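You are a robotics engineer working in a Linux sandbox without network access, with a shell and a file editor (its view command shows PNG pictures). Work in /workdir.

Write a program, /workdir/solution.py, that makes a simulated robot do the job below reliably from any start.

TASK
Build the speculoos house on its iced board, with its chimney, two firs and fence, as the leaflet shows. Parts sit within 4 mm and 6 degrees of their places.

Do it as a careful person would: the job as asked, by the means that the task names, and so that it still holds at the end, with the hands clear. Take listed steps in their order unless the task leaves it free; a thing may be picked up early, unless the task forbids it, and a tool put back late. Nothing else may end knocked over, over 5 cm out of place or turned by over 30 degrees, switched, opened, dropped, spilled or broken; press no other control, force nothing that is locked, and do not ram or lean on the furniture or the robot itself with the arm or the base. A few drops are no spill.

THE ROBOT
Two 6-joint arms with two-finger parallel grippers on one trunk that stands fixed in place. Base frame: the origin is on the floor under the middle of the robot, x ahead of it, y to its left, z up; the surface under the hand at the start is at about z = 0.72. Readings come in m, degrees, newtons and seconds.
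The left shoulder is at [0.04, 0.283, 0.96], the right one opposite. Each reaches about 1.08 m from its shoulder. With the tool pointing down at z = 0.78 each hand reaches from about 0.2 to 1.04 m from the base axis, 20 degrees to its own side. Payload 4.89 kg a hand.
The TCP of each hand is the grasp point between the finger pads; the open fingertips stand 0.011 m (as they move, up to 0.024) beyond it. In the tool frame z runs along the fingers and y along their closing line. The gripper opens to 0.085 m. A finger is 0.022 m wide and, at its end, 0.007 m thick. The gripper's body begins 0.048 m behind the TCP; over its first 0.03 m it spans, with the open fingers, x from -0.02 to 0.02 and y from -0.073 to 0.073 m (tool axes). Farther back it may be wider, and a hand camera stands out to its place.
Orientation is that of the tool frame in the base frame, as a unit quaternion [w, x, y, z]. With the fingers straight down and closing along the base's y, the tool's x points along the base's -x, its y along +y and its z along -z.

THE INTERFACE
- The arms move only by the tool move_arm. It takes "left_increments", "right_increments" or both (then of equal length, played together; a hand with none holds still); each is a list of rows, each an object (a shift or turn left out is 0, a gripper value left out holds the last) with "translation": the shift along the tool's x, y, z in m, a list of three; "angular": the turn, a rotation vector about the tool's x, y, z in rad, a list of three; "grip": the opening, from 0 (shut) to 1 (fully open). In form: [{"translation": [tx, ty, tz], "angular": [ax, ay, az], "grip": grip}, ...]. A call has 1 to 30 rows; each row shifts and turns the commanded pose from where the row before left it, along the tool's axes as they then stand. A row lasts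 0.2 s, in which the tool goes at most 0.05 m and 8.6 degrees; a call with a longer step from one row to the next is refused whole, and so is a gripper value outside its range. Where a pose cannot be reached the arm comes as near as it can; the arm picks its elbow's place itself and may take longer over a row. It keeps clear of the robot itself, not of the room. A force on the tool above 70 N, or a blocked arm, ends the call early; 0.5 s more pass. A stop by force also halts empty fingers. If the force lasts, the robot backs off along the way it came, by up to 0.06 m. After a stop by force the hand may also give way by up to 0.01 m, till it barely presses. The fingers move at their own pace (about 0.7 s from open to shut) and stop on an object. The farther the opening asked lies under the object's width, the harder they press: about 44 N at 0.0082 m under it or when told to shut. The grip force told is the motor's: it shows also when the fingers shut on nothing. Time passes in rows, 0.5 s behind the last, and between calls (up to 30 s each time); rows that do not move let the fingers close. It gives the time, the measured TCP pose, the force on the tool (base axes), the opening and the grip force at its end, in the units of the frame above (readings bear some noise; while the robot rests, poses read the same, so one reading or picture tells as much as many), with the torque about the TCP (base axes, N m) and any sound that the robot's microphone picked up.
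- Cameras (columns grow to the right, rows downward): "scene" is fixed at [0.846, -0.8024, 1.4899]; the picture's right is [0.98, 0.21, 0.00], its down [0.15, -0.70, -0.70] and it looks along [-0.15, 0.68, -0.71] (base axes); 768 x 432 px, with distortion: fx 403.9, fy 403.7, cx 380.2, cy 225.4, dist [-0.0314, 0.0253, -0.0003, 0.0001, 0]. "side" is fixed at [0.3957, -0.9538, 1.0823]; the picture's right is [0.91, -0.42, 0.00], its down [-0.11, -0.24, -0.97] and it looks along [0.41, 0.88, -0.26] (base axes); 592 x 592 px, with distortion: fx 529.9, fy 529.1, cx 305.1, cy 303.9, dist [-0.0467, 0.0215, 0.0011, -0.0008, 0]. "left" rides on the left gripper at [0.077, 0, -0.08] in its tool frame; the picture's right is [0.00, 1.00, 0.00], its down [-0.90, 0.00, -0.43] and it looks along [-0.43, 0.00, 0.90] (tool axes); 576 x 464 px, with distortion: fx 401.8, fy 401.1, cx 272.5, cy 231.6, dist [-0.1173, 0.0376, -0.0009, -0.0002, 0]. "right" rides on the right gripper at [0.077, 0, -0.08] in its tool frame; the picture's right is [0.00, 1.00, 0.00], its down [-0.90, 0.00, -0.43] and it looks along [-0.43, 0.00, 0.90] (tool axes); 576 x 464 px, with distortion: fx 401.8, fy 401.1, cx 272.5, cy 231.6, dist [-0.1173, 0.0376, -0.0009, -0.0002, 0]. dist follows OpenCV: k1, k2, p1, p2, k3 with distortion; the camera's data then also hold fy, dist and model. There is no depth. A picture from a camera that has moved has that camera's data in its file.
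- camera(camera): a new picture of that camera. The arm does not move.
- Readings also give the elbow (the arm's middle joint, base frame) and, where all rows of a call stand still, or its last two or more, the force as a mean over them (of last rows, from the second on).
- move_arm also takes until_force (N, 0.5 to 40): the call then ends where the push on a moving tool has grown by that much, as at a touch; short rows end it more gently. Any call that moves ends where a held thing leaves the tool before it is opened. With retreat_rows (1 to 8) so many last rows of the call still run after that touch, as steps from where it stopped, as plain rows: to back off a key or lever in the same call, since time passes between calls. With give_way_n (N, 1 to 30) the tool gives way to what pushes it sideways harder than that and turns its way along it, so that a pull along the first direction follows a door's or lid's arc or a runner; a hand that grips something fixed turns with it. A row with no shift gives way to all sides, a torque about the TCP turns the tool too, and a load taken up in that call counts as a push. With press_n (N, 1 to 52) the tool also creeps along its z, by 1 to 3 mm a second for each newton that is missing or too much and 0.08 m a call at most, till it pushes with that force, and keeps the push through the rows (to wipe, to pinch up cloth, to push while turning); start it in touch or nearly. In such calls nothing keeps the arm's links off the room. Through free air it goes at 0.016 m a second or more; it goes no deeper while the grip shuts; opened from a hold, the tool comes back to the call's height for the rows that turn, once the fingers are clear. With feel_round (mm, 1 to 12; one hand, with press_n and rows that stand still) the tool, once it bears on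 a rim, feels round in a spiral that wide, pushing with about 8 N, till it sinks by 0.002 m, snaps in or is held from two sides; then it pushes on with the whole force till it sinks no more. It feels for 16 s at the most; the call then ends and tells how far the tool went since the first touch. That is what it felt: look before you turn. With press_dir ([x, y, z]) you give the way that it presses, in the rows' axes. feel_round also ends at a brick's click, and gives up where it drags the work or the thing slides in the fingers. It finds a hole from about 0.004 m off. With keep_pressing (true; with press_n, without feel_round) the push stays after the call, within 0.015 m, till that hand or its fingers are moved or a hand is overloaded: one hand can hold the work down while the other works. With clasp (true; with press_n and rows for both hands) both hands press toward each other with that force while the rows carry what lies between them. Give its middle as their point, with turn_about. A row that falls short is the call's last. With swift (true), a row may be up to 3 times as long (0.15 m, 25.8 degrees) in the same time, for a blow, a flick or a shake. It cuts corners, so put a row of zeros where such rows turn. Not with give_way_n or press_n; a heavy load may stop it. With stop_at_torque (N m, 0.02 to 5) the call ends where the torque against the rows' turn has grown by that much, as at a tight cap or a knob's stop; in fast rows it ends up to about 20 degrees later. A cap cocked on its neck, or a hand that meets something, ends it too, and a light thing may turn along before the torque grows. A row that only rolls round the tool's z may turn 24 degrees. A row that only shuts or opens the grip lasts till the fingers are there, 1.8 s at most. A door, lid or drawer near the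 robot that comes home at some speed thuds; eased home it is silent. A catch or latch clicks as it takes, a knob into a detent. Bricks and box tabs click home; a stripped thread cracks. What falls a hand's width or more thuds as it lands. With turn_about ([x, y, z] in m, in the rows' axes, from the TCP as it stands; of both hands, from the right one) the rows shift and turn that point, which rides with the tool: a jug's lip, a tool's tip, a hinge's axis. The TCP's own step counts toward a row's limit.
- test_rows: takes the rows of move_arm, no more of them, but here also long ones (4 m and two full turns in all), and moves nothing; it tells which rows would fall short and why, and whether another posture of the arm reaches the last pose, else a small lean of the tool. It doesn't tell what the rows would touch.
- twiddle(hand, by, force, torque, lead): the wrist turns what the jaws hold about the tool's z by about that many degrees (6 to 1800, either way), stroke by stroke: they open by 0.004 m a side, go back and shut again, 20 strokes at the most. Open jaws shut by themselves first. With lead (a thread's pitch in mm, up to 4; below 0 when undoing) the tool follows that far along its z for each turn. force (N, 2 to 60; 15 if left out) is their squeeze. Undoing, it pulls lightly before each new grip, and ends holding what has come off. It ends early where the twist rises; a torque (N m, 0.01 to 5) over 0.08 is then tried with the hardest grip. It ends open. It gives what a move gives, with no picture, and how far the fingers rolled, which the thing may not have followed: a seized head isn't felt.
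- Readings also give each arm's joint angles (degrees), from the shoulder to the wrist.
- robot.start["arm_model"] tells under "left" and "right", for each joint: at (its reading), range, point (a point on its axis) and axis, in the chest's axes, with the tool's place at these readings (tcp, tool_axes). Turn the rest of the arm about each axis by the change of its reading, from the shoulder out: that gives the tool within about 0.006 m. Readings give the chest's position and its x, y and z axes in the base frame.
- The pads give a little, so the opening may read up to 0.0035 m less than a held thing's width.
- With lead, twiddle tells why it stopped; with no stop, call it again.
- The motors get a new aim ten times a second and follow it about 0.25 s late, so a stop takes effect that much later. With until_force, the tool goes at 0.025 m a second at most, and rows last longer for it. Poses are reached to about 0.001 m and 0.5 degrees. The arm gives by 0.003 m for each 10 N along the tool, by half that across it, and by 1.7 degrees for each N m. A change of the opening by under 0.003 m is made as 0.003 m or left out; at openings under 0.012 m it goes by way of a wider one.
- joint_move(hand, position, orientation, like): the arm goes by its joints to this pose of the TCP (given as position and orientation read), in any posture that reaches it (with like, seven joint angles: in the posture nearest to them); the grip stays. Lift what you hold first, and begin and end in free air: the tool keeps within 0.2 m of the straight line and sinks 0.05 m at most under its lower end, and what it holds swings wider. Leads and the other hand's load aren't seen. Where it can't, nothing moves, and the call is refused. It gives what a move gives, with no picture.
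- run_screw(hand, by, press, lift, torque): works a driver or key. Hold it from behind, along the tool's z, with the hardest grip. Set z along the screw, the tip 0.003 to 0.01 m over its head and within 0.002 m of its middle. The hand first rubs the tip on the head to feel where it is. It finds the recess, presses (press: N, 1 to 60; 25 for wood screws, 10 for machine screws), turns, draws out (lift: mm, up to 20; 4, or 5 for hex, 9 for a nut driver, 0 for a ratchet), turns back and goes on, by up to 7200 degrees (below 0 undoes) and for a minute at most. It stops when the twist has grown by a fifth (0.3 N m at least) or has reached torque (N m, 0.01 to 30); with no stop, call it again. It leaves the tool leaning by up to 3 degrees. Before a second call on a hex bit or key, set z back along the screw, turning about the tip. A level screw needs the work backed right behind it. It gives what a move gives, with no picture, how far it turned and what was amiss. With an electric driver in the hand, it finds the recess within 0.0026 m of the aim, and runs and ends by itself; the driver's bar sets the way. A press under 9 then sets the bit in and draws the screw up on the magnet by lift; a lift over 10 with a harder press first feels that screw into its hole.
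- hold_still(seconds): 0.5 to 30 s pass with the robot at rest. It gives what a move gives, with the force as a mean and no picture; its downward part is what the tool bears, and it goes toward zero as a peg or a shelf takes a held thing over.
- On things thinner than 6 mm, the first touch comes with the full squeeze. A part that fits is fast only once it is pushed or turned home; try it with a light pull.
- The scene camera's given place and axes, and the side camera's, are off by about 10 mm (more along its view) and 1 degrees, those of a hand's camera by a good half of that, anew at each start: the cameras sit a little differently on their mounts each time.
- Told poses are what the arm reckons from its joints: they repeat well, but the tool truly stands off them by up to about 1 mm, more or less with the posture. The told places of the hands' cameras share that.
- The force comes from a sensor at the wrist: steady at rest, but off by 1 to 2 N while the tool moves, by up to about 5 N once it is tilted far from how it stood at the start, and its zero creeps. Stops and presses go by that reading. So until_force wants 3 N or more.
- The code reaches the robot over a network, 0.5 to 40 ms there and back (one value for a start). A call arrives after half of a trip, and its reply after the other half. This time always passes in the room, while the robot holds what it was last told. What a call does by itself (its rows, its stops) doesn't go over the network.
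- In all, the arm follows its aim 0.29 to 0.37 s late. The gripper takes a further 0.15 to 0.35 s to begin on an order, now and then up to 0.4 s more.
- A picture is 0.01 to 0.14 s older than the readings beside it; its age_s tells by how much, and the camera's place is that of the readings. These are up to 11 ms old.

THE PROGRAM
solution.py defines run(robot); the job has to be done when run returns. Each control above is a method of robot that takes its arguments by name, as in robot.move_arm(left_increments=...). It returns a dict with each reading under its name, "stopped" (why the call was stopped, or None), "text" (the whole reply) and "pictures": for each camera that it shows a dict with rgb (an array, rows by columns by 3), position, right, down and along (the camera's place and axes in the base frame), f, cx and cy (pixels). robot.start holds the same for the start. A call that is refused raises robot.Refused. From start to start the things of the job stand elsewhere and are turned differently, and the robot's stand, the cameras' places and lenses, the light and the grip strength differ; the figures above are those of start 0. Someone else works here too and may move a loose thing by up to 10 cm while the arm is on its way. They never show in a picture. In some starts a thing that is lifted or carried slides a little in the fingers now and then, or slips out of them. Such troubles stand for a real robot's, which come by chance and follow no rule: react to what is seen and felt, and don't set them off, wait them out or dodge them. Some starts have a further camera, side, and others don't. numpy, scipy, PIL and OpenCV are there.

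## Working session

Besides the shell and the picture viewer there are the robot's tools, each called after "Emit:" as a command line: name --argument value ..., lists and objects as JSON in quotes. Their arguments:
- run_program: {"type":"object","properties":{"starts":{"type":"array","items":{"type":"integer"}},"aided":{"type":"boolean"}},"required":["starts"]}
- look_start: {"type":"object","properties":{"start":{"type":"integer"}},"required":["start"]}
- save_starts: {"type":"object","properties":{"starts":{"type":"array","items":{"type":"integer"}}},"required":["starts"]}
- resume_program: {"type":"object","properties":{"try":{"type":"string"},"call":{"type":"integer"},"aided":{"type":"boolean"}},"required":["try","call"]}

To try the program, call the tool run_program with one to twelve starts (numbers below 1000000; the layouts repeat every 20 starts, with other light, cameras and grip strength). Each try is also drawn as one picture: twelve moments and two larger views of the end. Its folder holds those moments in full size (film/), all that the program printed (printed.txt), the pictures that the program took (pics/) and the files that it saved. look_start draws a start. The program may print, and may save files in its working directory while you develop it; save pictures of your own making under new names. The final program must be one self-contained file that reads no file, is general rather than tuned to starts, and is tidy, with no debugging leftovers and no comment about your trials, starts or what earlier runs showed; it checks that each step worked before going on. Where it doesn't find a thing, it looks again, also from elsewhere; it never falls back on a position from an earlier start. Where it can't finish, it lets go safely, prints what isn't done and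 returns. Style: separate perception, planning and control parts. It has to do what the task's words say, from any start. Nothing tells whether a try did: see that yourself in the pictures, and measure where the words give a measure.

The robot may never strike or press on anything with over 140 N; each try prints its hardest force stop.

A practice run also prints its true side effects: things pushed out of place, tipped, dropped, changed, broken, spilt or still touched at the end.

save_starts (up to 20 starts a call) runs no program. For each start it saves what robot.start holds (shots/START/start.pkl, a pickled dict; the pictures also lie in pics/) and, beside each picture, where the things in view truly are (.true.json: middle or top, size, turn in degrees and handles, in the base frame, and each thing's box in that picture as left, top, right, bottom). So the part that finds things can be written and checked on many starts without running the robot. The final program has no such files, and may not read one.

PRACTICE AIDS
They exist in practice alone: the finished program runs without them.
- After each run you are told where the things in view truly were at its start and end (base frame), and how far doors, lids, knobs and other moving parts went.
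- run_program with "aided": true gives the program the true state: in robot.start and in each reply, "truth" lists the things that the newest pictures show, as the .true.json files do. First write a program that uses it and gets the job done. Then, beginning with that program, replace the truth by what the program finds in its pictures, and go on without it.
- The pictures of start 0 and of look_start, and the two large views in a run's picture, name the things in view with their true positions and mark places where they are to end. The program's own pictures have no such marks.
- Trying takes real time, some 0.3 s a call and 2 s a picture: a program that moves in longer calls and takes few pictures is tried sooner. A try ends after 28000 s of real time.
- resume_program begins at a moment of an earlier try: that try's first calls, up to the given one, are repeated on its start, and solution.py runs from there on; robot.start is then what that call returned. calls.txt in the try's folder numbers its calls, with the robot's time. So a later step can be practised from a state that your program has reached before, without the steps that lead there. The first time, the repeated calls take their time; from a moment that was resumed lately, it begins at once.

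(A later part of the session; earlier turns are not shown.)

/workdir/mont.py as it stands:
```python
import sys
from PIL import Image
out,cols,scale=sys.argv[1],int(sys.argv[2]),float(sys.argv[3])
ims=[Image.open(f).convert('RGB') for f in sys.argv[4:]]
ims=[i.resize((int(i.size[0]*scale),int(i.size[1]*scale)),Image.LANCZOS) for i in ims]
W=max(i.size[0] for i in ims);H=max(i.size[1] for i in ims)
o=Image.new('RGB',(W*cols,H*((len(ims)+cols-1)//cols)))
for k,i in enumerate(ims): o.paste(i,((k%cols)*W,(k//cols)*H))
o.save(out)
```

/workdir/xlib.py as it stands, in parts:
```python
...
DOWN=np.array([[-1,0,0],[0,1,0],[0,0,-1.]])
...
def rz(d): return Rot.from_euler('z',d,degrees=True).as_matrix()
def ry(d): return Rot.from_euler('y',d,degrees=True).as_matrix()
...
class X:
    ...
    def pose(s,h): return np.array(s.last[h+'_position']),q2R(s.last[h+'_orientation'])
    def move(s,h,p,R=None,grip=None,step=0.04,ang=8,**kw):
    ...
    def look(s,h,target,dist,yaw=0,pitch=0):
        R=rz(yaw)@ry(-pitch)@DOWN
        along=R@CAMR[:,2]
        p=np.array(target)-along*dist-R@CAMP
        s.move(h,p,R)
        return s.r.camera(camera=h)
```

View /workdir/v/a.png

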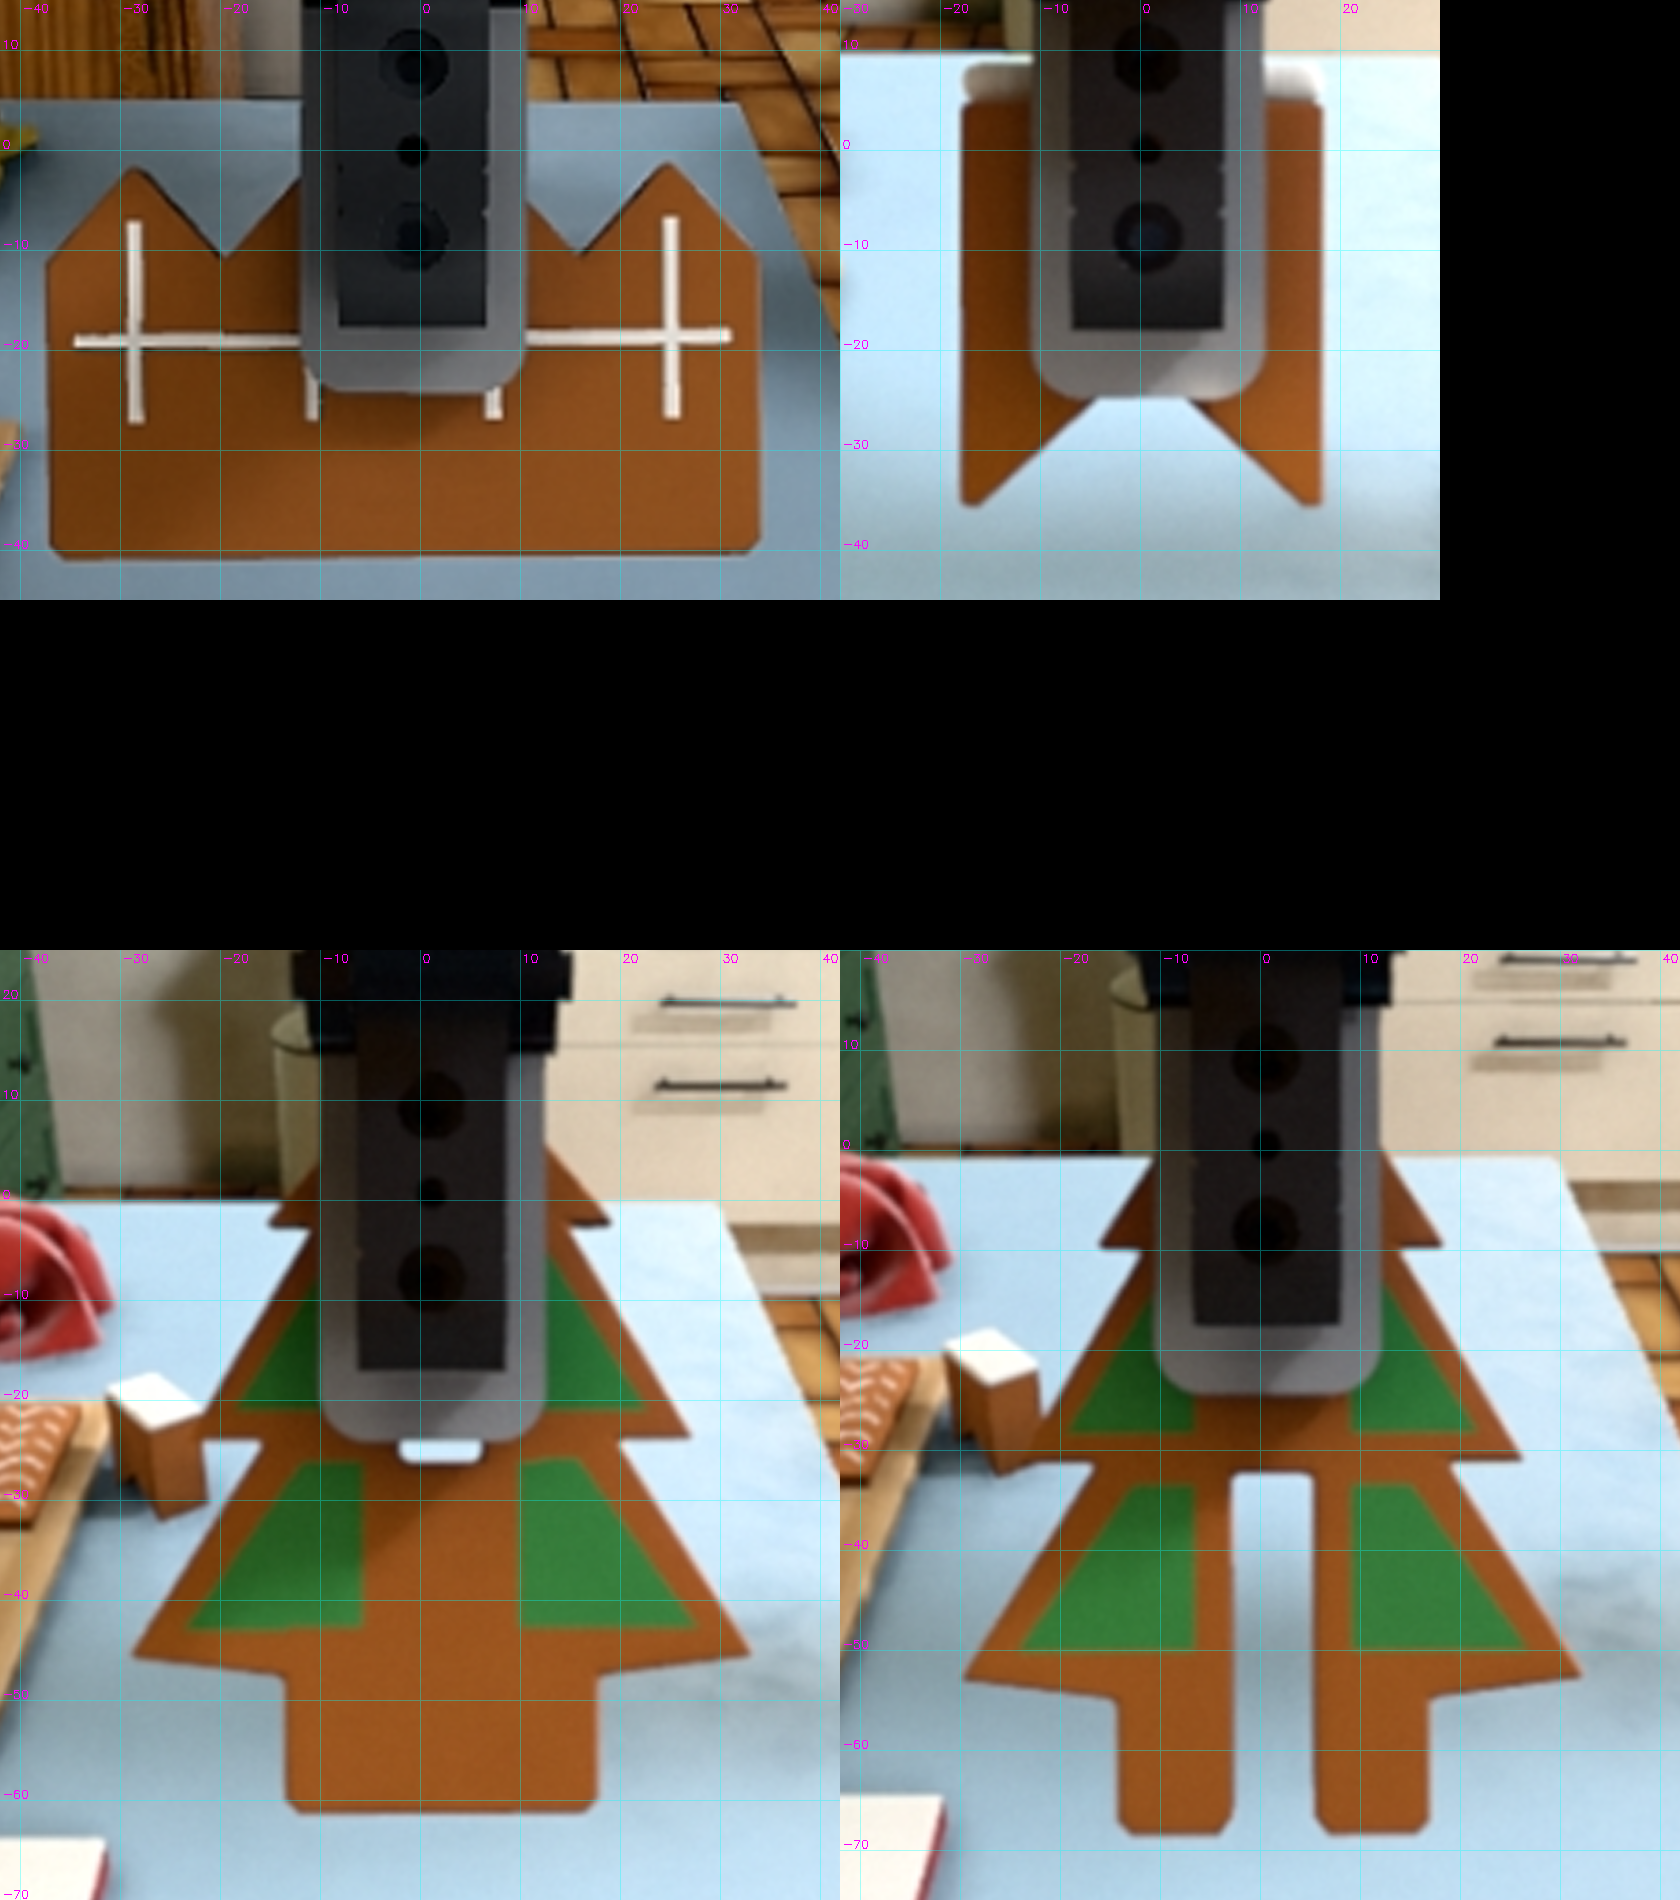

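View /workdir/v/b.png

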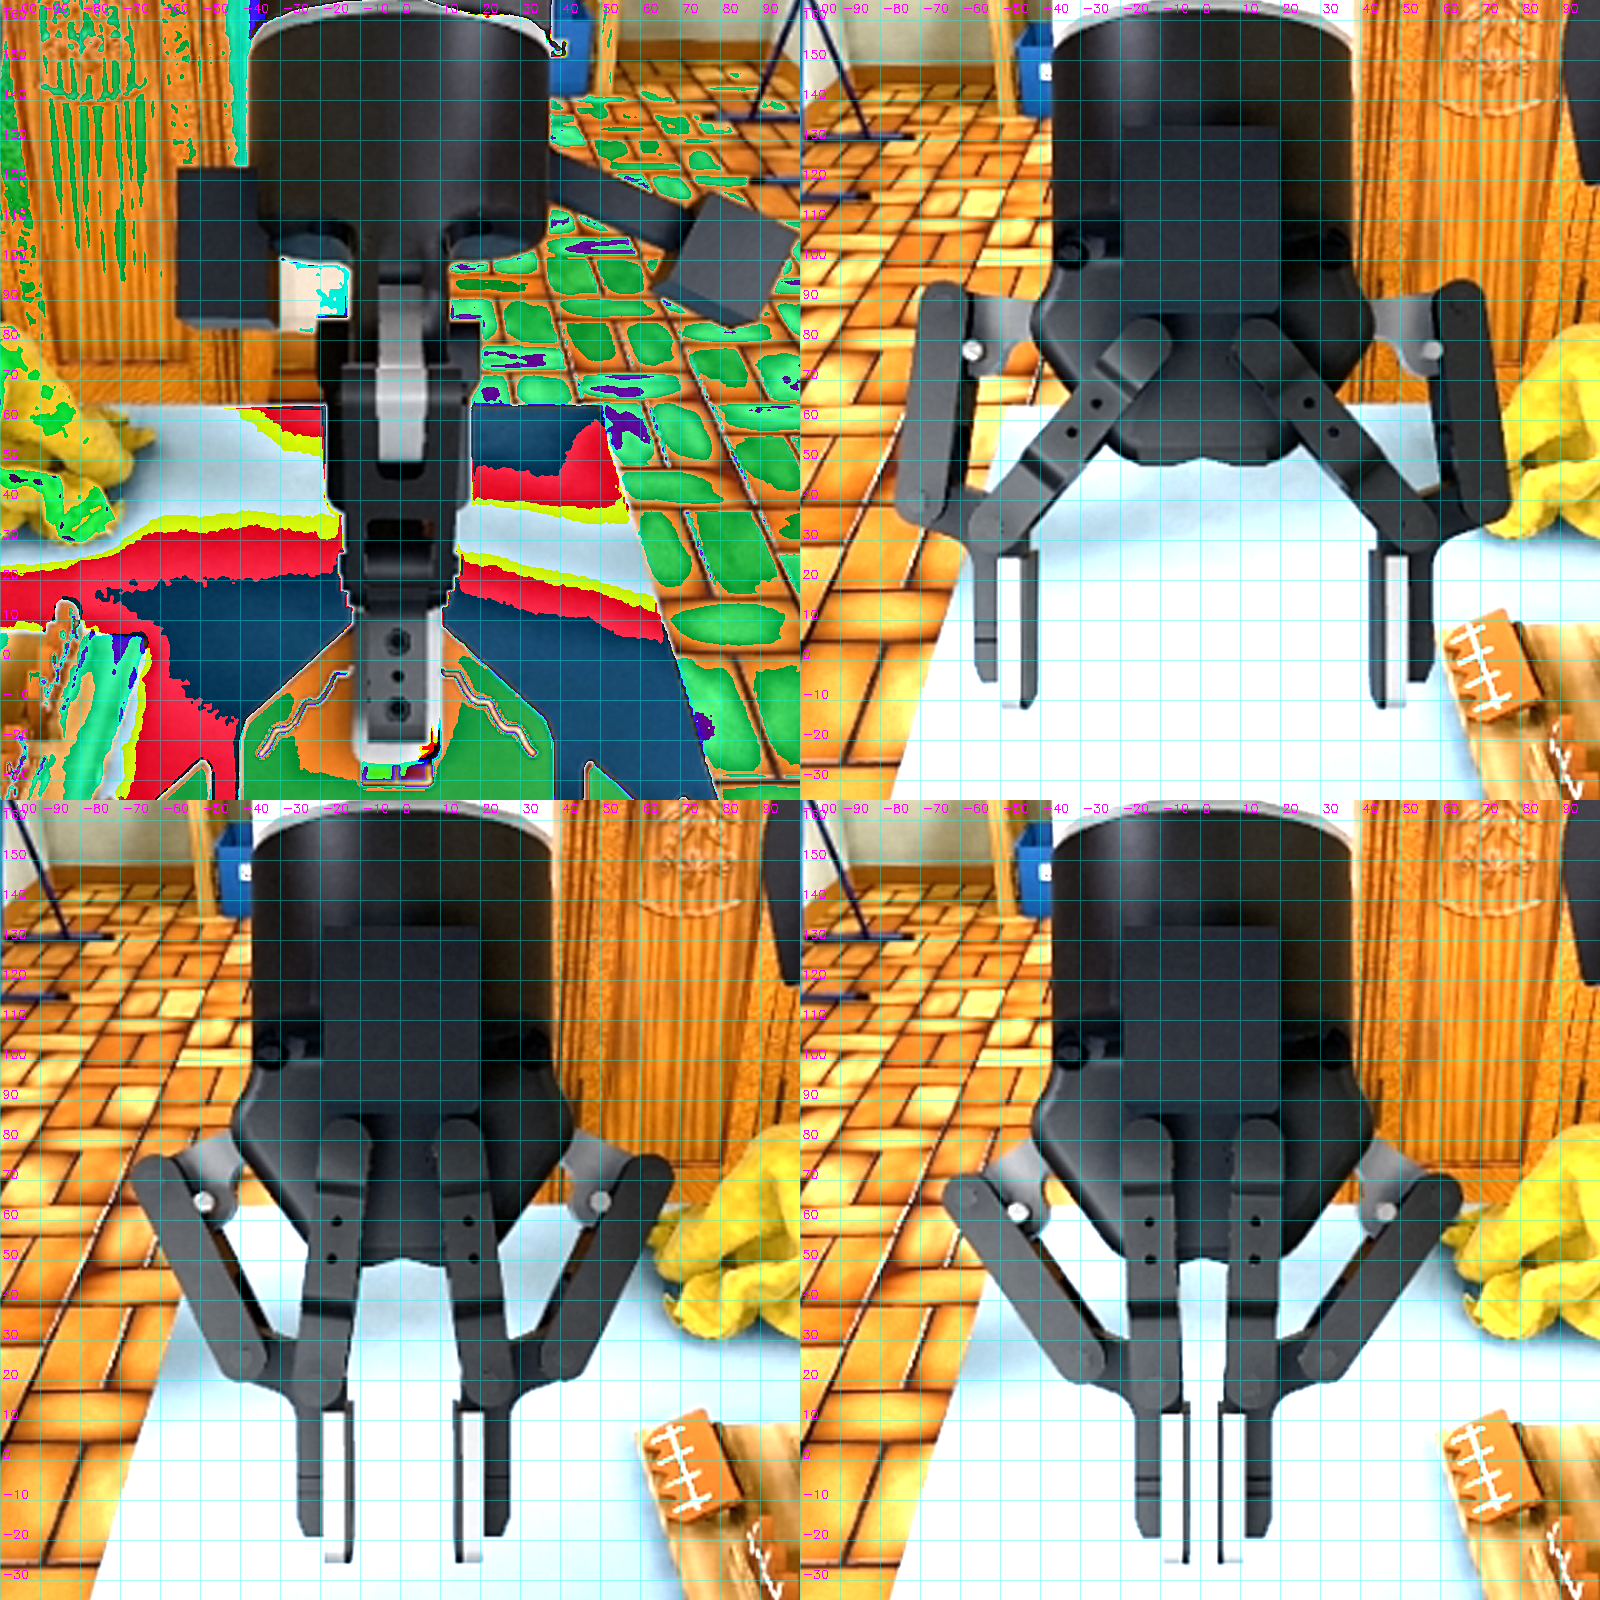

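```bash
cd /workdir
cat > body.py <<'EOF'
def T(R=np.eye(3),p=(0,0,0)):
    M=np.eye(4);M[:3,:3]=R;M[:3,3]=p;return M
def mm(*a): return np.array(a)*1e-3
def yawof(M): return np.degrees(np.arctan2(-M[1,0],-M[0,0]))
def run(robot):
    x=X(robot)
    def rd(h,tag):
        r=x.last; print('  ',tag,'t',r['time_s'],'p',r[h+'_position'],'F',r[h+'_contact_force'],'M',r[h+'_moment'],'w',r[h+'_gripper_width'],r[h+'_gripper_force'],r['stopped'] and r['stopped'][:40],[l for l in r['text'].split('\n') if 'sound' in l or 'heard' in l])
    def grip(h,w):
        x.last=robot.move_arm(**{h+'_increments':[{'grip':w/85}]+[{}]*2}); rd(h,'grip %g'%w)
    def go(h,M,fine=False,**kw):
        x.move(h,M[:3,3],M[:3,:3],**kw)
        if fine:
            x.last=robot.hold_still(seconds=0.5); e=x.pose(h)[0]-M[:3,3]
            x.move(h,M[:3,3],M[:3,:3]); x.last=robot.hold_still(seconds=0.5)
            print('   fine',np.round(e*1e3,1),np.round((x.pose(h)[0]-M[:3,3])*1e3,1),np.degrees(Rot.from_matrix(x.pose(h)[1].T@M[:3,:3]).as_rotvec()).round(2))
    def up(M,d): return T(p=(0,0,d))@M
    def at(M,z): N=M.copy();N[2,3]=z;return N
    TR=robot.start['truth']
    def find(n): return sorted([t for t in TR if t['name']==n],key=lambda t:t['centre'][0])
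    Bs={'left':T(rz(90),(0.6958,-0.0402,0.729)),'right':T(rz(90),(0.6966,-0.0383,0.729))}
    roofR=lambda s: T(rz(90-90*s))@T(ry(42),mm(65.7,0,64.3))@T(p=mm(-43.5,0,0))
    H=T(p=mm(0,28,0))
    jobs=[(find('door gable')[0],'left',T(p=mm(0,-12,0)),T(DOWN,mm(0,0,112)),7,25),
     (find('window gable')[0],'left',T(p=mm(0,68,0)),T(DOWN,mm(0,0,112)),7,25),
     (find('biscuit side wall')[1],'left',T(rz(90),mm(-43,28,0)),T(DOWN,mm(0,0,70)),7,92),
     (find('biscuit side wall')[0],'left',T(rz(90),mm(43,28,0)),T(DOWN,mm(0,0,70)),7,92),
     (find('biscuit roof half')[0],'right',H@roofR(1),T(DOWN,mm(12,0,33.5)),22,25),
     (find('biscuit roof half')[1],'right',H@roofR(-1),T(DOWN,mm(12,0,33.5)),22,25),
     (find('biscuit chimney')[0],'right',T(p=mm(0,28,118.3)),T(DOWN,mm(0,0,44)),22,25),
     (find('forked fir half')[0],'right',T(p=mm(118,30,0)),T(DOWN,mm(0,0,68)),7,25),
     (find('forked fir half')[1],'right',T(p=mm(-118,0,0)),T(DOWN,mm(0,0,68)),7,25),
     (find('pointed fir half')[0],'right',T(rz(90),mm(118,30,0)),T(DOWN,mm(0,0,80)),7,80),
     (find('pointed fir half')[1],'right',T(rz(90),mm(-118,0,0)),T(DOWN,mm(0,0,80)),7,80),
     (find('biscuit fence')[0],'left',T(p=mm(62,-78,0)),T(ry(20)@DOWN,mm(16,0,43)),7,25),
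     (find('biscuit fence')[1],'left',T(rz(180),mm(-62,-78,0)),T(ry(20)@DOWN,mm(16,0,43)),7,25)]
    prev=None
    x.move('right',[0.5,-0.4,1.05])
    for t,h,goal,G,th,ins in jobs:
        name=t['name']; print(name)
        if prev and prev!=h: x.move(prev,[0.5,0.4 if prev=='left' else -0.4,1.05],DOWN)
        prev=h
        P=T(rz(t['yaw']),t['centre'][:2]+[t['foot_top_z'][0]]); Q=Bs[h]@goal
        F=T(rz(180)); opts=[]
        for a in (0,1):
            for b in ((0,) if 'roof' in name else (0,1)):
                for c in ((0,) if 'roof' in name or 'fence' in name else (0,1)):
                    g=G@(F if a else np.eye(4)); pk=P@(F if b else np.eye(4))@g; pl=Q@(F if c else np.eye(4))@g
                    cost=abs(yawof(pk))+abs(yawof(pl))+.5*abs(yawof(pk)-yawof(pl))
                    if 'forked' in name and (pl[:3,0]@(Q[:3,3]-Bs[h][:3,3]))<0: cost+=500
                    opts.append((cost,pk,pl))
        _,pk,pl=min(opts,key=lambda o:o[0]); print('   yaws',yawof(pk),yawof(pl))
        op=th+(14 if th<10 else 20)
        if abs(yawof(pk)-yawof(T(x.pose(h)[1])))>170: x.move(h,x.pose(h)[0],DOWN)
        go(h,at(pk,1.02),grip=op/85); go(h,up(pk,0.045),fine=True)
        go(h,pk,step=0.01,until_force=5); rd(h,'down')
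        grip(h,th-2.5); robot.camera(camera=h)
        go(h,up(pk,0.025),step=0.008); go(h,at(pk,1.02)); rd(h,'up')
        if abs(yawof(pk)-yawof(pl))>170: x.move(h,x.pose(h)[0],DOWN)
        ax=-pl[:3,2] if 'roof' in name else np.array([0,0,1.])
        pre=T(p=ax*ins*1e-3)@pl
        go(h,at(pre,1.02)); go(h,pre,fine=True,step=0.03); robot.camera(camera=h); rd(h,'pre')
        go(h,T(p=-ax*0.003)@pl,step=0.004,until_force=4); rd(h,'in')
        print('   depth',np.round(pl[:3,:3].T@(x.pose(h)[0]-pl[:3,3])*1e3,1))
        x.last=robot.hold_still(seconds=0.5); rd(h,'rest')
        grip(h,th+10)
        go(h,T(p=ax*0.04)@pl,step=0.01); robot.camera(camera=h); go(h,at(T(p=ax*0.04)@pl,1.02))
    x.move('left',[0.5,0.4,1.05],DOWN)
    B=Bs['right'][:3,3]+[0,0,0.05]
    for yaw,pitch in ((0,-25),(0,25),(70,20),(-70,10)): x.look('right',B,0.33,yaw,pitch)
    x.move('right',[0.5,-0.4,1.05],DOWN); r=robot.camera(camera='scene')
    for t in r['truth']: print(t['name'],t['centre'],t.get('yaw'),t.get('tilt'),t.get('foot_top_z'))
EOF
cat xlib.py body.py > solution.py
```

```text
(no output)
```

Emit:
run_program --starts '[0]' --aided true

```text
start 0: the program ran to its end; ended at 420 s after 304 calls; force stops 0; side effects: house roof broken; house fir foot broken; house roof broken; house fir foot broken; picture: runs/005_start0/film.png
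truly, at the start (base frame, m): iced cake board middle [0.696, -0.039, 0.731], turned 90.0 degrees; door gable middle [0.83, 0.261, 0.791], turned -88.0 degrees; window gable middle [0.88, 0.263, 0.791], turned -88.0 degrees; biscuit side wall middle [0.78, 0.259, 0.767], turned -88.0 degrees; biscuit fence middle [0.673, 0.301, 0.749], turned -88.0 degrees; biscuit roof half middle [0.707, -0.395, 0.741], turned -90.0 degrees; forked fir half middle [0.772, -0.29, 0.766], turned -90.0 degrees; pointed fir half middle [0.872, -0.29, 0.773], turned -90.0 degrees; biscuit side wall middle [0.73, 0.257, 0.767], turned -88.0 degrees; biscuit fence middle [0.677, 0.209, 0.749], turned -88.0 degrees; biscuit roof half middle [0.894, -0.41, 0.741], turned -34.0 degrees; forked fir half middle [0.722, -0.29, 0.766], turned -90.0 degrees; pointed fir half middle [0.822, -0.29, 0.773], turned -90.0 degrees; biscuit chimney middle [0.609, -0.392, 0.742], turned -52.0 degrees; biscuit wall rack middle [0.775, 0.259, 0.731], turned -88.0 degrees; biscuit roof rack middle [0.772, -0.345, 0.731], turned -90.0 degrees
truly, at the end (base frame, m): iced cake board middle [0.696, -0.038, 0.731], turned 90.0 degrees; door gable middle [0.709, -0.039, 0.794], turned -90.0 degrees; window gable middle [0.629, -0.039, 0.794], turned -90.0 degrees; biscuit side wall middle [0.669, -0.082, 0.77], turned 0.0 degrees; biscuit fence middle [0.774, 0.023, 0.757], turned -91.0 degrees; biscuit roof half middle [0.67, 0.064, 0.754], turned 90.0 degrees; forked fir half middle [0.696, -0.24, 0.755], turned -90.0 degrees; pointed fir half middle [0.734, -0.154, 0.752], turned -61.0 degrees; biscuit side wall middle [0.669, 0.004, 0.771], turned 0.0 degrees; biscuit fence middle [0.762, -0.073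, 0.752], turned -90.0 degrees; biscuit roof half middle [0.656, -0.15, 0.778], turned -73.0 degrees; forked fir half middle [0.667, 0.035, 0.79], turned -90.0 degrees; pointed fir half middle [0.659, 0.147, 0.734], turned 12.0 degrees; biscuit chimney middle [0.669, -0.038, 0.754], turned -91.0 degrees; yellow t-shirt middle [0.761, 0.505, 0.755], its own corners (two of the hem, then the upper outer ends) [[0.674, 0.484, 0.729], [0.754, 0.47, 0.722], [0.839, 0.434, 0.721], [0.72, 0.589, 0.727]], the middle of its top edge [0.845, 0.54, 0.731], 21% lying open; biscuit roof rack middle [0.772, -0.345, 0.731], turned -90.0 degrees
  fine [ 0.6 -0.  -0.4] [-0.4 -0.   0.7] [ 0.02  0.3  -0.02]
   down t 381.0 p [0.6777, 0.1927, 0.7716] F [-0.2, 0.0, -0.4] M [0.02, -0.03, -0.01] w 0.0203 0.0 None []
   grip 4.5 t 382.8 p [0.6776, 0.1927, 0.7714] F [0.4, 0.4, -0.9] M [-0.01, 0.05, 0.02] w 0.0052 36.0 None []
   up t 386.1 p [0.6775, 0.1949, 1.0195] F [0.4, 0.3, -1.5] M [0.03, 0.05, 0.0] w 0.0047 35.9 None []
left t 388.2 err mm [-28.2  90.3  -0.4] deg 0.92 F [-0.3, 0.2, -1.1] w 0.0047 35.5 pics []
left t 389.8 err mm [-17.   48.  114.3] deg 0.46 F [0.0, 0.0, -1.1] w 0.0047 35.7 pics []
left t 391.6 err mm [-15.2  41.   95.2] deg 0.47 F [0.0, 0.4, -0.9] w 0.0047 36.4 pics []
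   fine [-16.3  48.4 114.3] [-15.1  41.4  94.9] [ 0.35  0.3  -0.1 ]
   pre t 392.6 p [0.7587, -0.0768, 0.8919] F [0.2, 0.4, -1.0] M [0.0, 0.02, 0.01] w 0.0047 35.9 None []
left t 396.6 err mm [-11.8  28.8  77.4] deg 0.91 F [0.0, 0.1, -0.6] w 0.0047 36.6 pics []
   in t 396.6 p [0.762, -0.0894, 0.8464] F [0.0, 0.1, -0.6] M [0.01, -0.03, 0.02] w 0.0047 36.6 None []
   depth [ 52.5 -11.8 -60.1]
   rest t 397.6 p [0.7619, -0.0894, 0.8465] F [0.1, 0.0, -0.7] M [0.04, -0.01, 0.01] w 0.0047 35.4 None []
   grip 17 t 399.4 p [0.762, -0.0893, 0.8465] F [-0.1, 0.1, -0.6] M [0.02, -0.02, 0.01] w 0.0169 0.0 None []
left t 400.2 err mm [-11.8  28.9  34.5] deg 0.91 F [-0.3, 0.1, -0.7] w 0.0169 0.0 pics []
left t 401.0 err mm [ -12.9   28.3 -162.7] deg 1.26 F [-0.4, -0.1, -0.9] w 0.0169 0.1 pics []
right t 420.4 err mm [-0.3  0.4 -2.8] deg 0.36 F [1.4, 0.5, -0.5] w 0.0169 0.0 pics []
iced cake board [0.696, -0.038, 0.731] 90.0 0 [0.72, 0.743]
door gable [0.709, -0.039, 0.794] -90.0 0 [0.732, 0.856]
window gable [0.629, -0.039, 0.794] -90.0 0 [0.732, 0.856]
biscuit side wall [0.669, -0.082, 0.77] 0.0 0 [0.732, 0.809]
biscuit fence [0.774, 0.023, 0.757] -91.0 8 [0.732, 0.781]
biscuit roof half [0.67, 0.064, 0.754] 90.0 2 [0.74, 0.769]
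forked fir half [0.696, -0.24, 0.755] -90.0 82 [0.718, 0.791]
pointed fir half [0.734, -0.154, 0.752] -61.0 104 [0.714, 0.789]
biscuit side wall [0.669, 0.004, 0.771] 0.0 1 [0.732, 0.809]
biscuit fence [0.762, -0.073, 0.752] -90.0 0 [0.732, 0.772]
biscuit roof half [0.656, -0.15, 0.778] -73.0 49 [0.729, 0.827]
forked fir half [0.667, 0.035, 0.79] -90.0 41 [0.741, 0.839]
pointed fir half [0.659, 0.147, 0.734] 12.0 92 [0.729, 0.74]
biscuit chimney [0.669, -0.038, 0.754] -91.0 0 [0.732, 0.776]
yellow t-shirt [0.761, 0.505, 0.755] None None None
biscuit roof rack [0.772, -0.345, 0.731] -90.0 0 [0.72, 0.743]
```

```bash
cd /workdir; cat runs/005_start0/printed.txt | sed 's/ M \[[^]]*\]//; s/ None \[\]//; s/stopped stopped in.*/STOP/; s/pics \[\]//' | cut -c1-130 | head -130
```

```text
door gable
   yaws -88.0 -90.00000000000001
   fine [ 0.4 -0.8  1. ] [ 0.2  0.4 -0.3] [-0.17  0.32  0.27]
   down t 10.7 p [0.83, 0.2608, 0.8405] F [-0.4, -0.6, 0.6] w 0.0203 0.1
   grip 4.5 t 12.7 p [0.83, 0.2607, 0.8408] F [-0.3, -0.4, 0.7] w 0.0057 36.7
   up t 15.5 p [0.8294, 0.2619, 1.0198] F [0.1, 0.0, -0.5] w 0.0057 36.2
   fine [ 0.2  0.1 -0.3] [0.3 0.2 0.5] [-0.08 -0.41  0.32]
   pre t 22.6 p [0.7081, -0.04, 0.8665] F [-0.3, 0.6, -0.8] w 0.0057 36.6
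STOP
left t 24.4 err mm [ 0.2  0.3 14. ] deg 0.23 F [-0.6, 0.6, 0.2] w 0.0057 36.1 
   in t 24.4 p [0.708, -0.0399, 0.852] F [-0.6, 0.6, 0.2] w 0.0057 36.1 stopped in row 6 (left hand): the force  []
   depth [  0.3   0.2 -11. ]
   rest t 25.4 p [0.708, -0.0399, 0.8519] F [-0.5, 0.4, -0.1] w 0.0057 35.9
   grip 17 t 27.2 p [0.708, -0.0399, 0.8519] F [-0.3, 0.1, 0.0] w 0.0169 0.3
window gable
   yaws -88.0 -90.00000000000001
   fine [ 0.   0.3 -0.3] [ 0.   0.3 -0.3] [-0.16 -0.   -0.22]
   down t 38.9 p [0.8803, 0.2629, 0.8419] F [-0.5, -0.4, 0.5] w 0.0208 0.1
   grip 4.5 t 40.5 p [0.8803, 0.2629, 0.8415] F [-0.9, 0.2, 0.3] w 0.0068 10.4
   up t 43.4 p [0.8795, 0.2636, 1.0209] F [-0.5, -0.1, -0.1] w 0.0068 10.0
   fine [-0.5  0.7  0.7] [-0.1 -0.5  0.1] [-0.08 -0.4  -0.08]
   pre t 50.7 p [0.6277, -0.0407, 0.8661] F [0.0, -0.1, 0.4] w 0.0068 10.1
STOP
left t 52.4 err mm [ 0.1  0.3 15.2] deg 0.08 F [-0.1, 0.5, 0.2] w 0.0068 10.2 
   in t 52.4 p [0.6279, -0.0399, 0.8532] F [-0.1, 0.5, 0.2] w 0.0068 10.2 stopped in row 6 (left hand): the force  []
   depth [  0.3   0.1 -12.2]
   rest t 53.4 p [0.628, -0.04, 0.8532] F [-0.4, 0.4, 0.0] w 0.0068 10.8
   grip 17 t 55.2 p [0.628, -0.04, 0.8533] F [-0.5, -0.1, 0.4] w 0.0172 0.0
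biscuit side wall
   yaws -88.0 -3.246114675024301e-14
   fine [0.2 0.4 0.3] [ 0.2 -0.6 -0.7] [ 0.16  0.   -0.06]
   down t 67.1 p [0.7791, 0.2593, 0.799] F [0.0, -0.9, 0.2] w 0.0213 0.0
   grip 4.5 t 68.5 p [0.7791, 0.2592, 0.799] F [0.4, -0.3, 0.5] w 0.0068 7.4
   up t 71.5 p [0.7802, 0.2596, 1.02] F [-0.1, -0.3, -0.6] w 0.0068 7.3
   fine [0.3 0.  0.2] [ 0.2 -0.1  0.1] [ 0.34  0.23 -0.23]
   pre t 79.0 p [0.668, -0.0833, 0.8911] F [-0.3, -0.4, 0.3] w 0.0068 7.5
STOP
left t 84.4 err mm [-0.2  0.3  5.7] deg 0.34 F [-0.1, -0.3, 0.3] w 0.0068 6.5 
   in t 84.4 p [0.6676, -0.0829, 0.8017] F [-0.1, -0.3, 0.3] w 0.0068 6.5 stopped in row 24 (left hand): the force []
   depth [ 0.2  0.3 -2.7]
   rest t 85.4 p [0.6677, -0.0829, 0.8019] F [-0.3, -0.1, 0.0] w 0.0068 7.7
   grip 17 t 87.0 p [0.6677, -0.0829, 0.802] F [0.0, 0.0, 0.8] w 0.0172 0.0
biscuit side wall
   yaws -88.0 -3.246114675024301e-14
   fine [-0.5  0.  -0.5] [ 0.9  0.  -0.6] [-0.16 -0.   -0.06]
   down t 99.7 p [0.7297, 0.2568, 0.7997] F [-0.1, -0.1, 0.5] w 0.0213 0.1
   grip 4.5 t 101.3 p [0.7295, 0.2568, 0.7998] F [-0.3, -0.1, 0.2] w 0.0068 7.1
   up t 104.4 p [0.7307, 0.2576, 1.0196] F [0.4, -0.6, -1.3] w 0.0068 6.8
   fine [0.4 1.  0. ] [-0.7 -0.2 -0.2] [ 0.23 -0.    0.11]
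   pre t 111.8 p [0.6671, 0.0026, 0.8908] F [-0.2, -0.2, -0.3] w 0.0068 7.1
STOP
left t 117.2 err mm [-0.3  0.2  6.4] deg 0.43 F [0.1, -0.1, -0.2] w 0.0068 6.4 
   in t 117.2 p [0.6675, 0.003, 0.8024] F [0.1, -0.1, -0.2] w 0.0068 6.4 stopped in row 24 (left hand): the force []
   depth [ 0.3  0.2 -3.4]
   rest t 118.2 p [0.6675, 0.003, 0.8024] F [-0.2, 0.3, -0.1] w 0.0068 7.3
   grip 17 t 119.8 p [0.6675, 0.003, 0.8025] F [-0.3, 0.4, 0.1] w 0.0172 0.1
biscuit roof half
   yaws -89.99999999999999 89.99999999999999
   fine [ 0.  -0.6  0. ] [-0.5  0.5 -0.1] [ 0.16  0.32 -0.32]
   down t 135.7 p [0.7078, -0.4068, 0.7628] F [0.8, -0.1, -0.2] w 0.0424 0.1
   grip 19.5 t 137.5 p [0.7078, -0.4067, 0.7628] F [0.2, -0.1, 0.6] w 0.0237 15.1
   up t 140.8 p [0.7063, -0.4054, 1.0202] F [0.5, -0.3, -1.2] w 0.0237 14.6
right t 147.1 err mm [  0.1 -12.9   0.1] deg 2.61 F [2.0, -2.4, -0.5] w 0.0237 15.9 
   fine [ 0.2  0.8 -0.3] [ 0.1 -0.3  0.2] [-0.35  0.16 -0.22]
   pre t 151.8 p [0.6687, 0.0428, 0.8581] F [1.7, -1.6, 0.2] w 0.0237 15.0
STOP
right t 153.5 err mm [0.1 8.9 9.5] deg 0.26 F [1.8, -1.4, -0.3] w 0.0231 15.1 
   in t 153.5 p [0.6687, 0.0333, 0.8465] F [1.8, -1.4, -0.3] w 0.0231 15.1 stopped in row 6 (right hand): the force []
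   depth [ -0.3  -0.1 -10. ]
   rest t 154.5 p [0.6687, 0.0334, 0.8466] F [2.4, -1.8, -0.3] w 0.0231 15.1
   grip 32 t 155.9 p [0.6687, 0.0335, 0.8466] F [2.0, -1.8, 0.2] w 0.0317 0.0
right t 158.8 err mm [ -0.8  -1.5 -38. ] deg 0.59 F [1.6, -2.0, 0.0] w 0.0317 0.1 
biscuit roof half
   yaws -34.00000000000001 -90.00000000000003
right t 163.0 err mm [-3.3 -2.2 -1.2] deg 0.37 F [0.6, -0.1, -0.4] w 0.0416 0.0 
   fine [-0.8 -0.1  0.4] [0.2 0.  0.2] [ 0.11 -0.03 -0.08]
   down t 170.0 p [0.9047, -0.4163, 0.7627] F [0.1, 0.2, 0.1] w 0.0416 0.2
   grip 19.5 t 171.8 p [0.9047, -0.4162, 0.7627] F [0.5, 0.5, 0.0] w 0.0237 15.9
   up t 175.1 p [0.9029, -0.4173, 1.0195] F [0.3, -0.4, -1.2] w 0.0237 15.9
   fine [0.2 0.6 0. ] [-0.4 -0.5 -0.3] [-0.48  0.08 -0.1 ]
   pre t 182.3 p [0.6682, -0.1202, 0.8576] F [-0.9, -1.1, 1.2] w 0.0237 16.0
STOP
right t 184.0 err mm [  0.2 -10.   11.4] deg 0.4 F [-1.2, -1.5, 1.4] w 0.0231 16.1 
   in t 184.0 p [0.6688, -0.111, 0.8484] F [-1.2, -1.5, 1.4] w 0.0231 16.1 stopped in row 6 (right hand): the force []
   depth [  0.2   0.2 -12.1]
   rest t 185.0 p [0.6688, -0.1111, 0.8486] F [-0.6, -1.5, 0.8] w 0.0231 16.1
   grip 32 t 186.4 p [0.6688, -0.1111, 0.8486] F [-0.9, -1.4, 1.7] w 0.0328 0.0
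biscuit chimney
   yaws -52.0 -90.00000000000001
   fine [-0.7  0.2  0.2] [0.5 0.6 0.3] [-0.1  -0.21 -0.21]
   down t 198.2 p [0.6094, -0.3928, 0.7639] F [0.1, -0.4, 0.4] w 0.0416 0.0
   grip 19.5 t 199.8 p [0.6094, -0.3928, 0.7639] F [-0.1, -0.5, 0.5] w 0.0216 7.1
   up t 203.1 p [0.6079, -0.3927, 1.0202] F [0.8, -0.4, -0.6] w 0.0216 7.1
   fine [ 0.2  0.4 -0.8] [0.1 0.6 0.6] [0.08 0.24 0.  ]
   pre t 211.4 p [0.6687, -0.0377, 0.9169] F [0.2, -0.1, -0.6] w 0.0216 7.0
   in t 213.6 p [0.6687, -0.039, 0.8883] F [0.1, -0.2, -0.2] w 0.0216 7.6
   depth [-0.7  0.1  3. ]
   rest t 214.6 p [0.6686, -0.0391, 0.8883] F [0.1, -0.2, -0.3] w 0.0216 7.2
   grip 32 t 216.2 p [0.6686, -0.0391, 0.8883] F [0.2, -0.2, 0.2] w 0.0325 0.1 None ['heard: thud']
forked fir half
   yaws -89.99999999999999 -90.00000000000001
   fine [ 0.1 -0.8 -0.3] [-0.2  0.2 -0.4] [-0.    0.16  0.08]
   down t 227.9 p [0.7221, -0.2899, 0.7975] F [0.4, 0.4, 0.1] w 0.0213 0.1
   grip 4.5 t 229.5 p [0.7221, -0.2899, 0.7975] F [0.5, 0.2, 0.2] w 0.0068 8.1
   up t 232.6 p [0.7216, -0.2905, 1.021] F [0.4, 0.0, -0.4] w 0.0068 7.9
right t 237.2 err mm [ 0.5 -0.1  3.8] deg 0.4 F [-0.3, -1.3, 8.7] w 0.0068 8.5 
   fine [ 0.2 -0.2  3. ] [ 0.3 -0.1 -0.1] [-0.   -0.16  0.16]
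   pre t 240.0 p [0.6669, 0.0796, 0.8219] F [-0.4, -1.1, 7.1] w 0.0068 8.3
STOP
right t 241.1 err mm [ 0.1 -0.  25.3] deg 0.23 F [0.4, -0.6, -0.5] w 0.0068 7.8 
   in t 241.1 p [0.6667, 0.0797, 0.8193] F [0.4, -0.6, -0.5] w 0.0068 7.8 stopped in row 3 (right hand): the force []
   depth [ -0.    0.1 -22.3]
   rest t 242.1 p [0.6667, 0.0797, 0.8194] F [0.0, -0.3, -0.4] w 0.0068 8.0
   grip 17 t 243.7 p [0.6667, 0.0797, 0.8194] F [0.6, -0.1, -0.4] w 0.0169 0.0
forked fir half
   yaws 90.00000000000001 89.99999999999999
   fine [-0.1 -0.1 -0.3] [-0.1 -0.2 -0.3] [-0.    0.32  0.32]
   down t 259.4 p [0.7719, -0.2898, 0.797] F [0.5, -0.1, 0.0] w 0.0208 0.0
   grip 4.5 t 261.2 p [0.7719, -0.2899, 0.797] F [0.6, -0.3, -0.2] w 0.0052 35.3
   up t 264.2 p [0.7722, -0.2893, 1.0207] F [0.5, -0.1, -1.2] w 0.0052 35.3
right t 267.7 err mm [ 4.3 -3.5 11.9] deg 0.89 F [0.6, -11.5, 24.8] w 0.0047 35.3 
right t 269.5 err mm [ 0.9 -0.6  3.4] deg 0.54 F [2.8, -15.1, 31.0] w 0.0047 35.4 
   fine [ 4.3 -3.5 11.1] [ 0.4 -0.6  2.6] [-0.16  0.   -0.32]
   pre t 270.5 p [0.697, -0.1569, 0.8246] F [2.5, -15.2, 29.4] w 0.0047 35.9
STOP
right t 271.5 err mm [ 1.8 -1.  31. ] deg 0.36 F [0.5, -3.5, 4.5] w 0.0047 35.5 
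   in t 271.5 p [0.6984, -0.1573, 0.825] F [0.5, -3.5, 4.5] w 0.0047 35.5 stopped in row 2 (right hand): the force []
   depth [  1.   -1.8 -28. ]
   rest t 272.5 p [0.6984, -0.1574, 0.8249] F [1.0, -3.2, 4.2] w 0.0047 35.1
   grip 17 t 274.9 p [0.6985, -0.1578, 0.8249] F [1.0, 0.0, 0.1] w 0.0169 0.1
```

```bash
cd /workdir; P=runs/005_start0/pics; python3 mont.py v/a.png 6 0.5 $(ls $P/*.png | grep -v 000_ | sed -n 10,33p)
```

```text
(no output)
```

View /workdir/v/a.png

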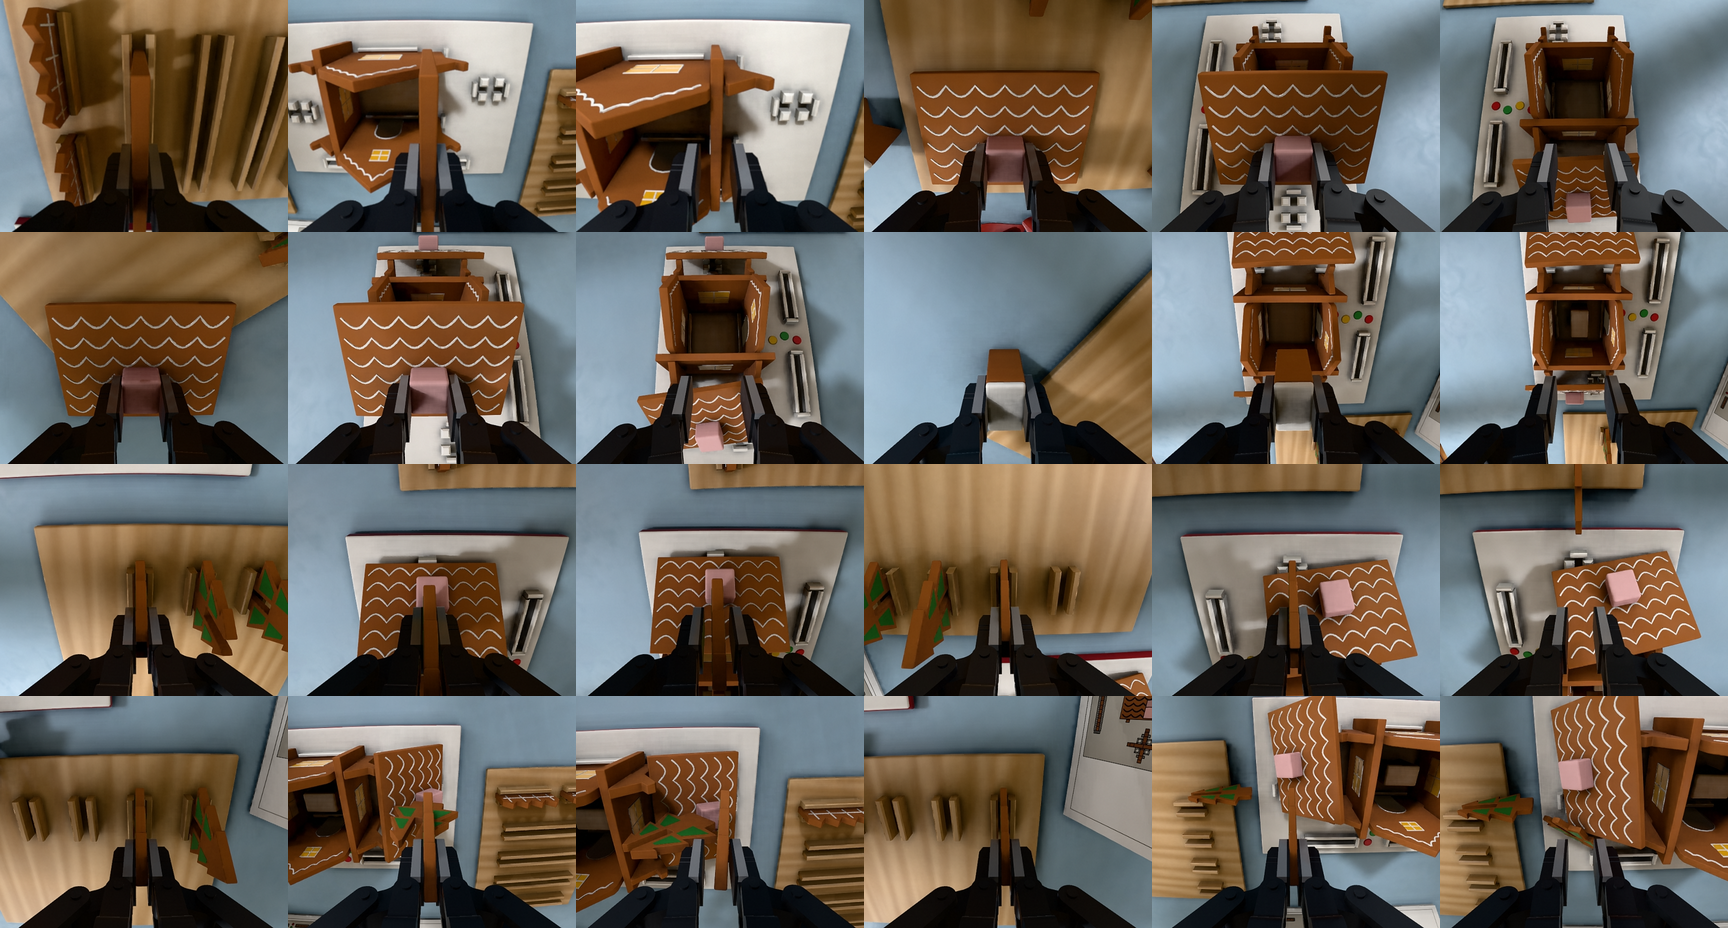

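```bash
cd /workdir
cp body.py body_assembly1.py; cat > body.py <<'EOF'
def T(R=np.eye(3),p=(0,0,0)):
    M=np.eye(4);M[:3,:3]=R;M[:3,3]=p;return M
def run(robot):
    x=X(robot); TR=robot.start['truth']
    def find(n): return sorted([t for t in TR if t['name']==n],key=lambda t:t['centre'][0])
    def heard(): return [l for l in x.last['text'].split('\n') if 'heard' in l]
    def grip(h,ws):
        x.last=robot.move_arm(**{h+'_increments':[{'grip':w/85} for w in ws]}); hd=heard()
        return '%s->(%.1f,%.0f)%s'%(ws,x.last[h+'_gripper_width']*1e3,x.last[h+'_gripper_force'],hd or '')
    def goto(h,t,z,dx=0,op=20):
        R=rz(t['yaw'])@DOWN; c=np.array(t['centre'])+rz(t['yaw'])@[dx,0,0]
        p=x.pose(h)[0]; x.move(h,[p[0],p[1],0.95]); x.move(h,[c[0],c[1],0.95],R,grip=op/85); x.move(h,[c[0],c[1],z+0.03],R); x.move(h,[c[0],c[1],z],R,step=0.01)
    h='left'; goto(h,find('door gable')[0],0.841)
    for seq in ([[4.5]],[[5.5]],[[12.5],[5]],[[9],[5]],[[8.5],[5]],[[17,14,11,8,5]],[[9],[3]],[[8],[4]],[[8],[5],[2]]):
        for k in range(5):
            t0=x.last['time_s']; print(' '.join(grip(h,s) for s in seq),'%.1fs'%(x.last['time_s']-t0)); grip(h,[20])
    h='right'
    for t,z,dx,w in ((find('biscuit chimney')[0],0.764,0,16),(find('biscuit roof half')[0],0.7625,0.012,17),(find('biscuit roof half')[1],0.7625,0.012,20)):
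        goto(h,t,z,dx,42)
        for k in range(3): print(t['name'],grip(h,[w]),grip(h,[42]))
EOF
cat xlib.py body.py > solution.py
```

```text
(no output)
```

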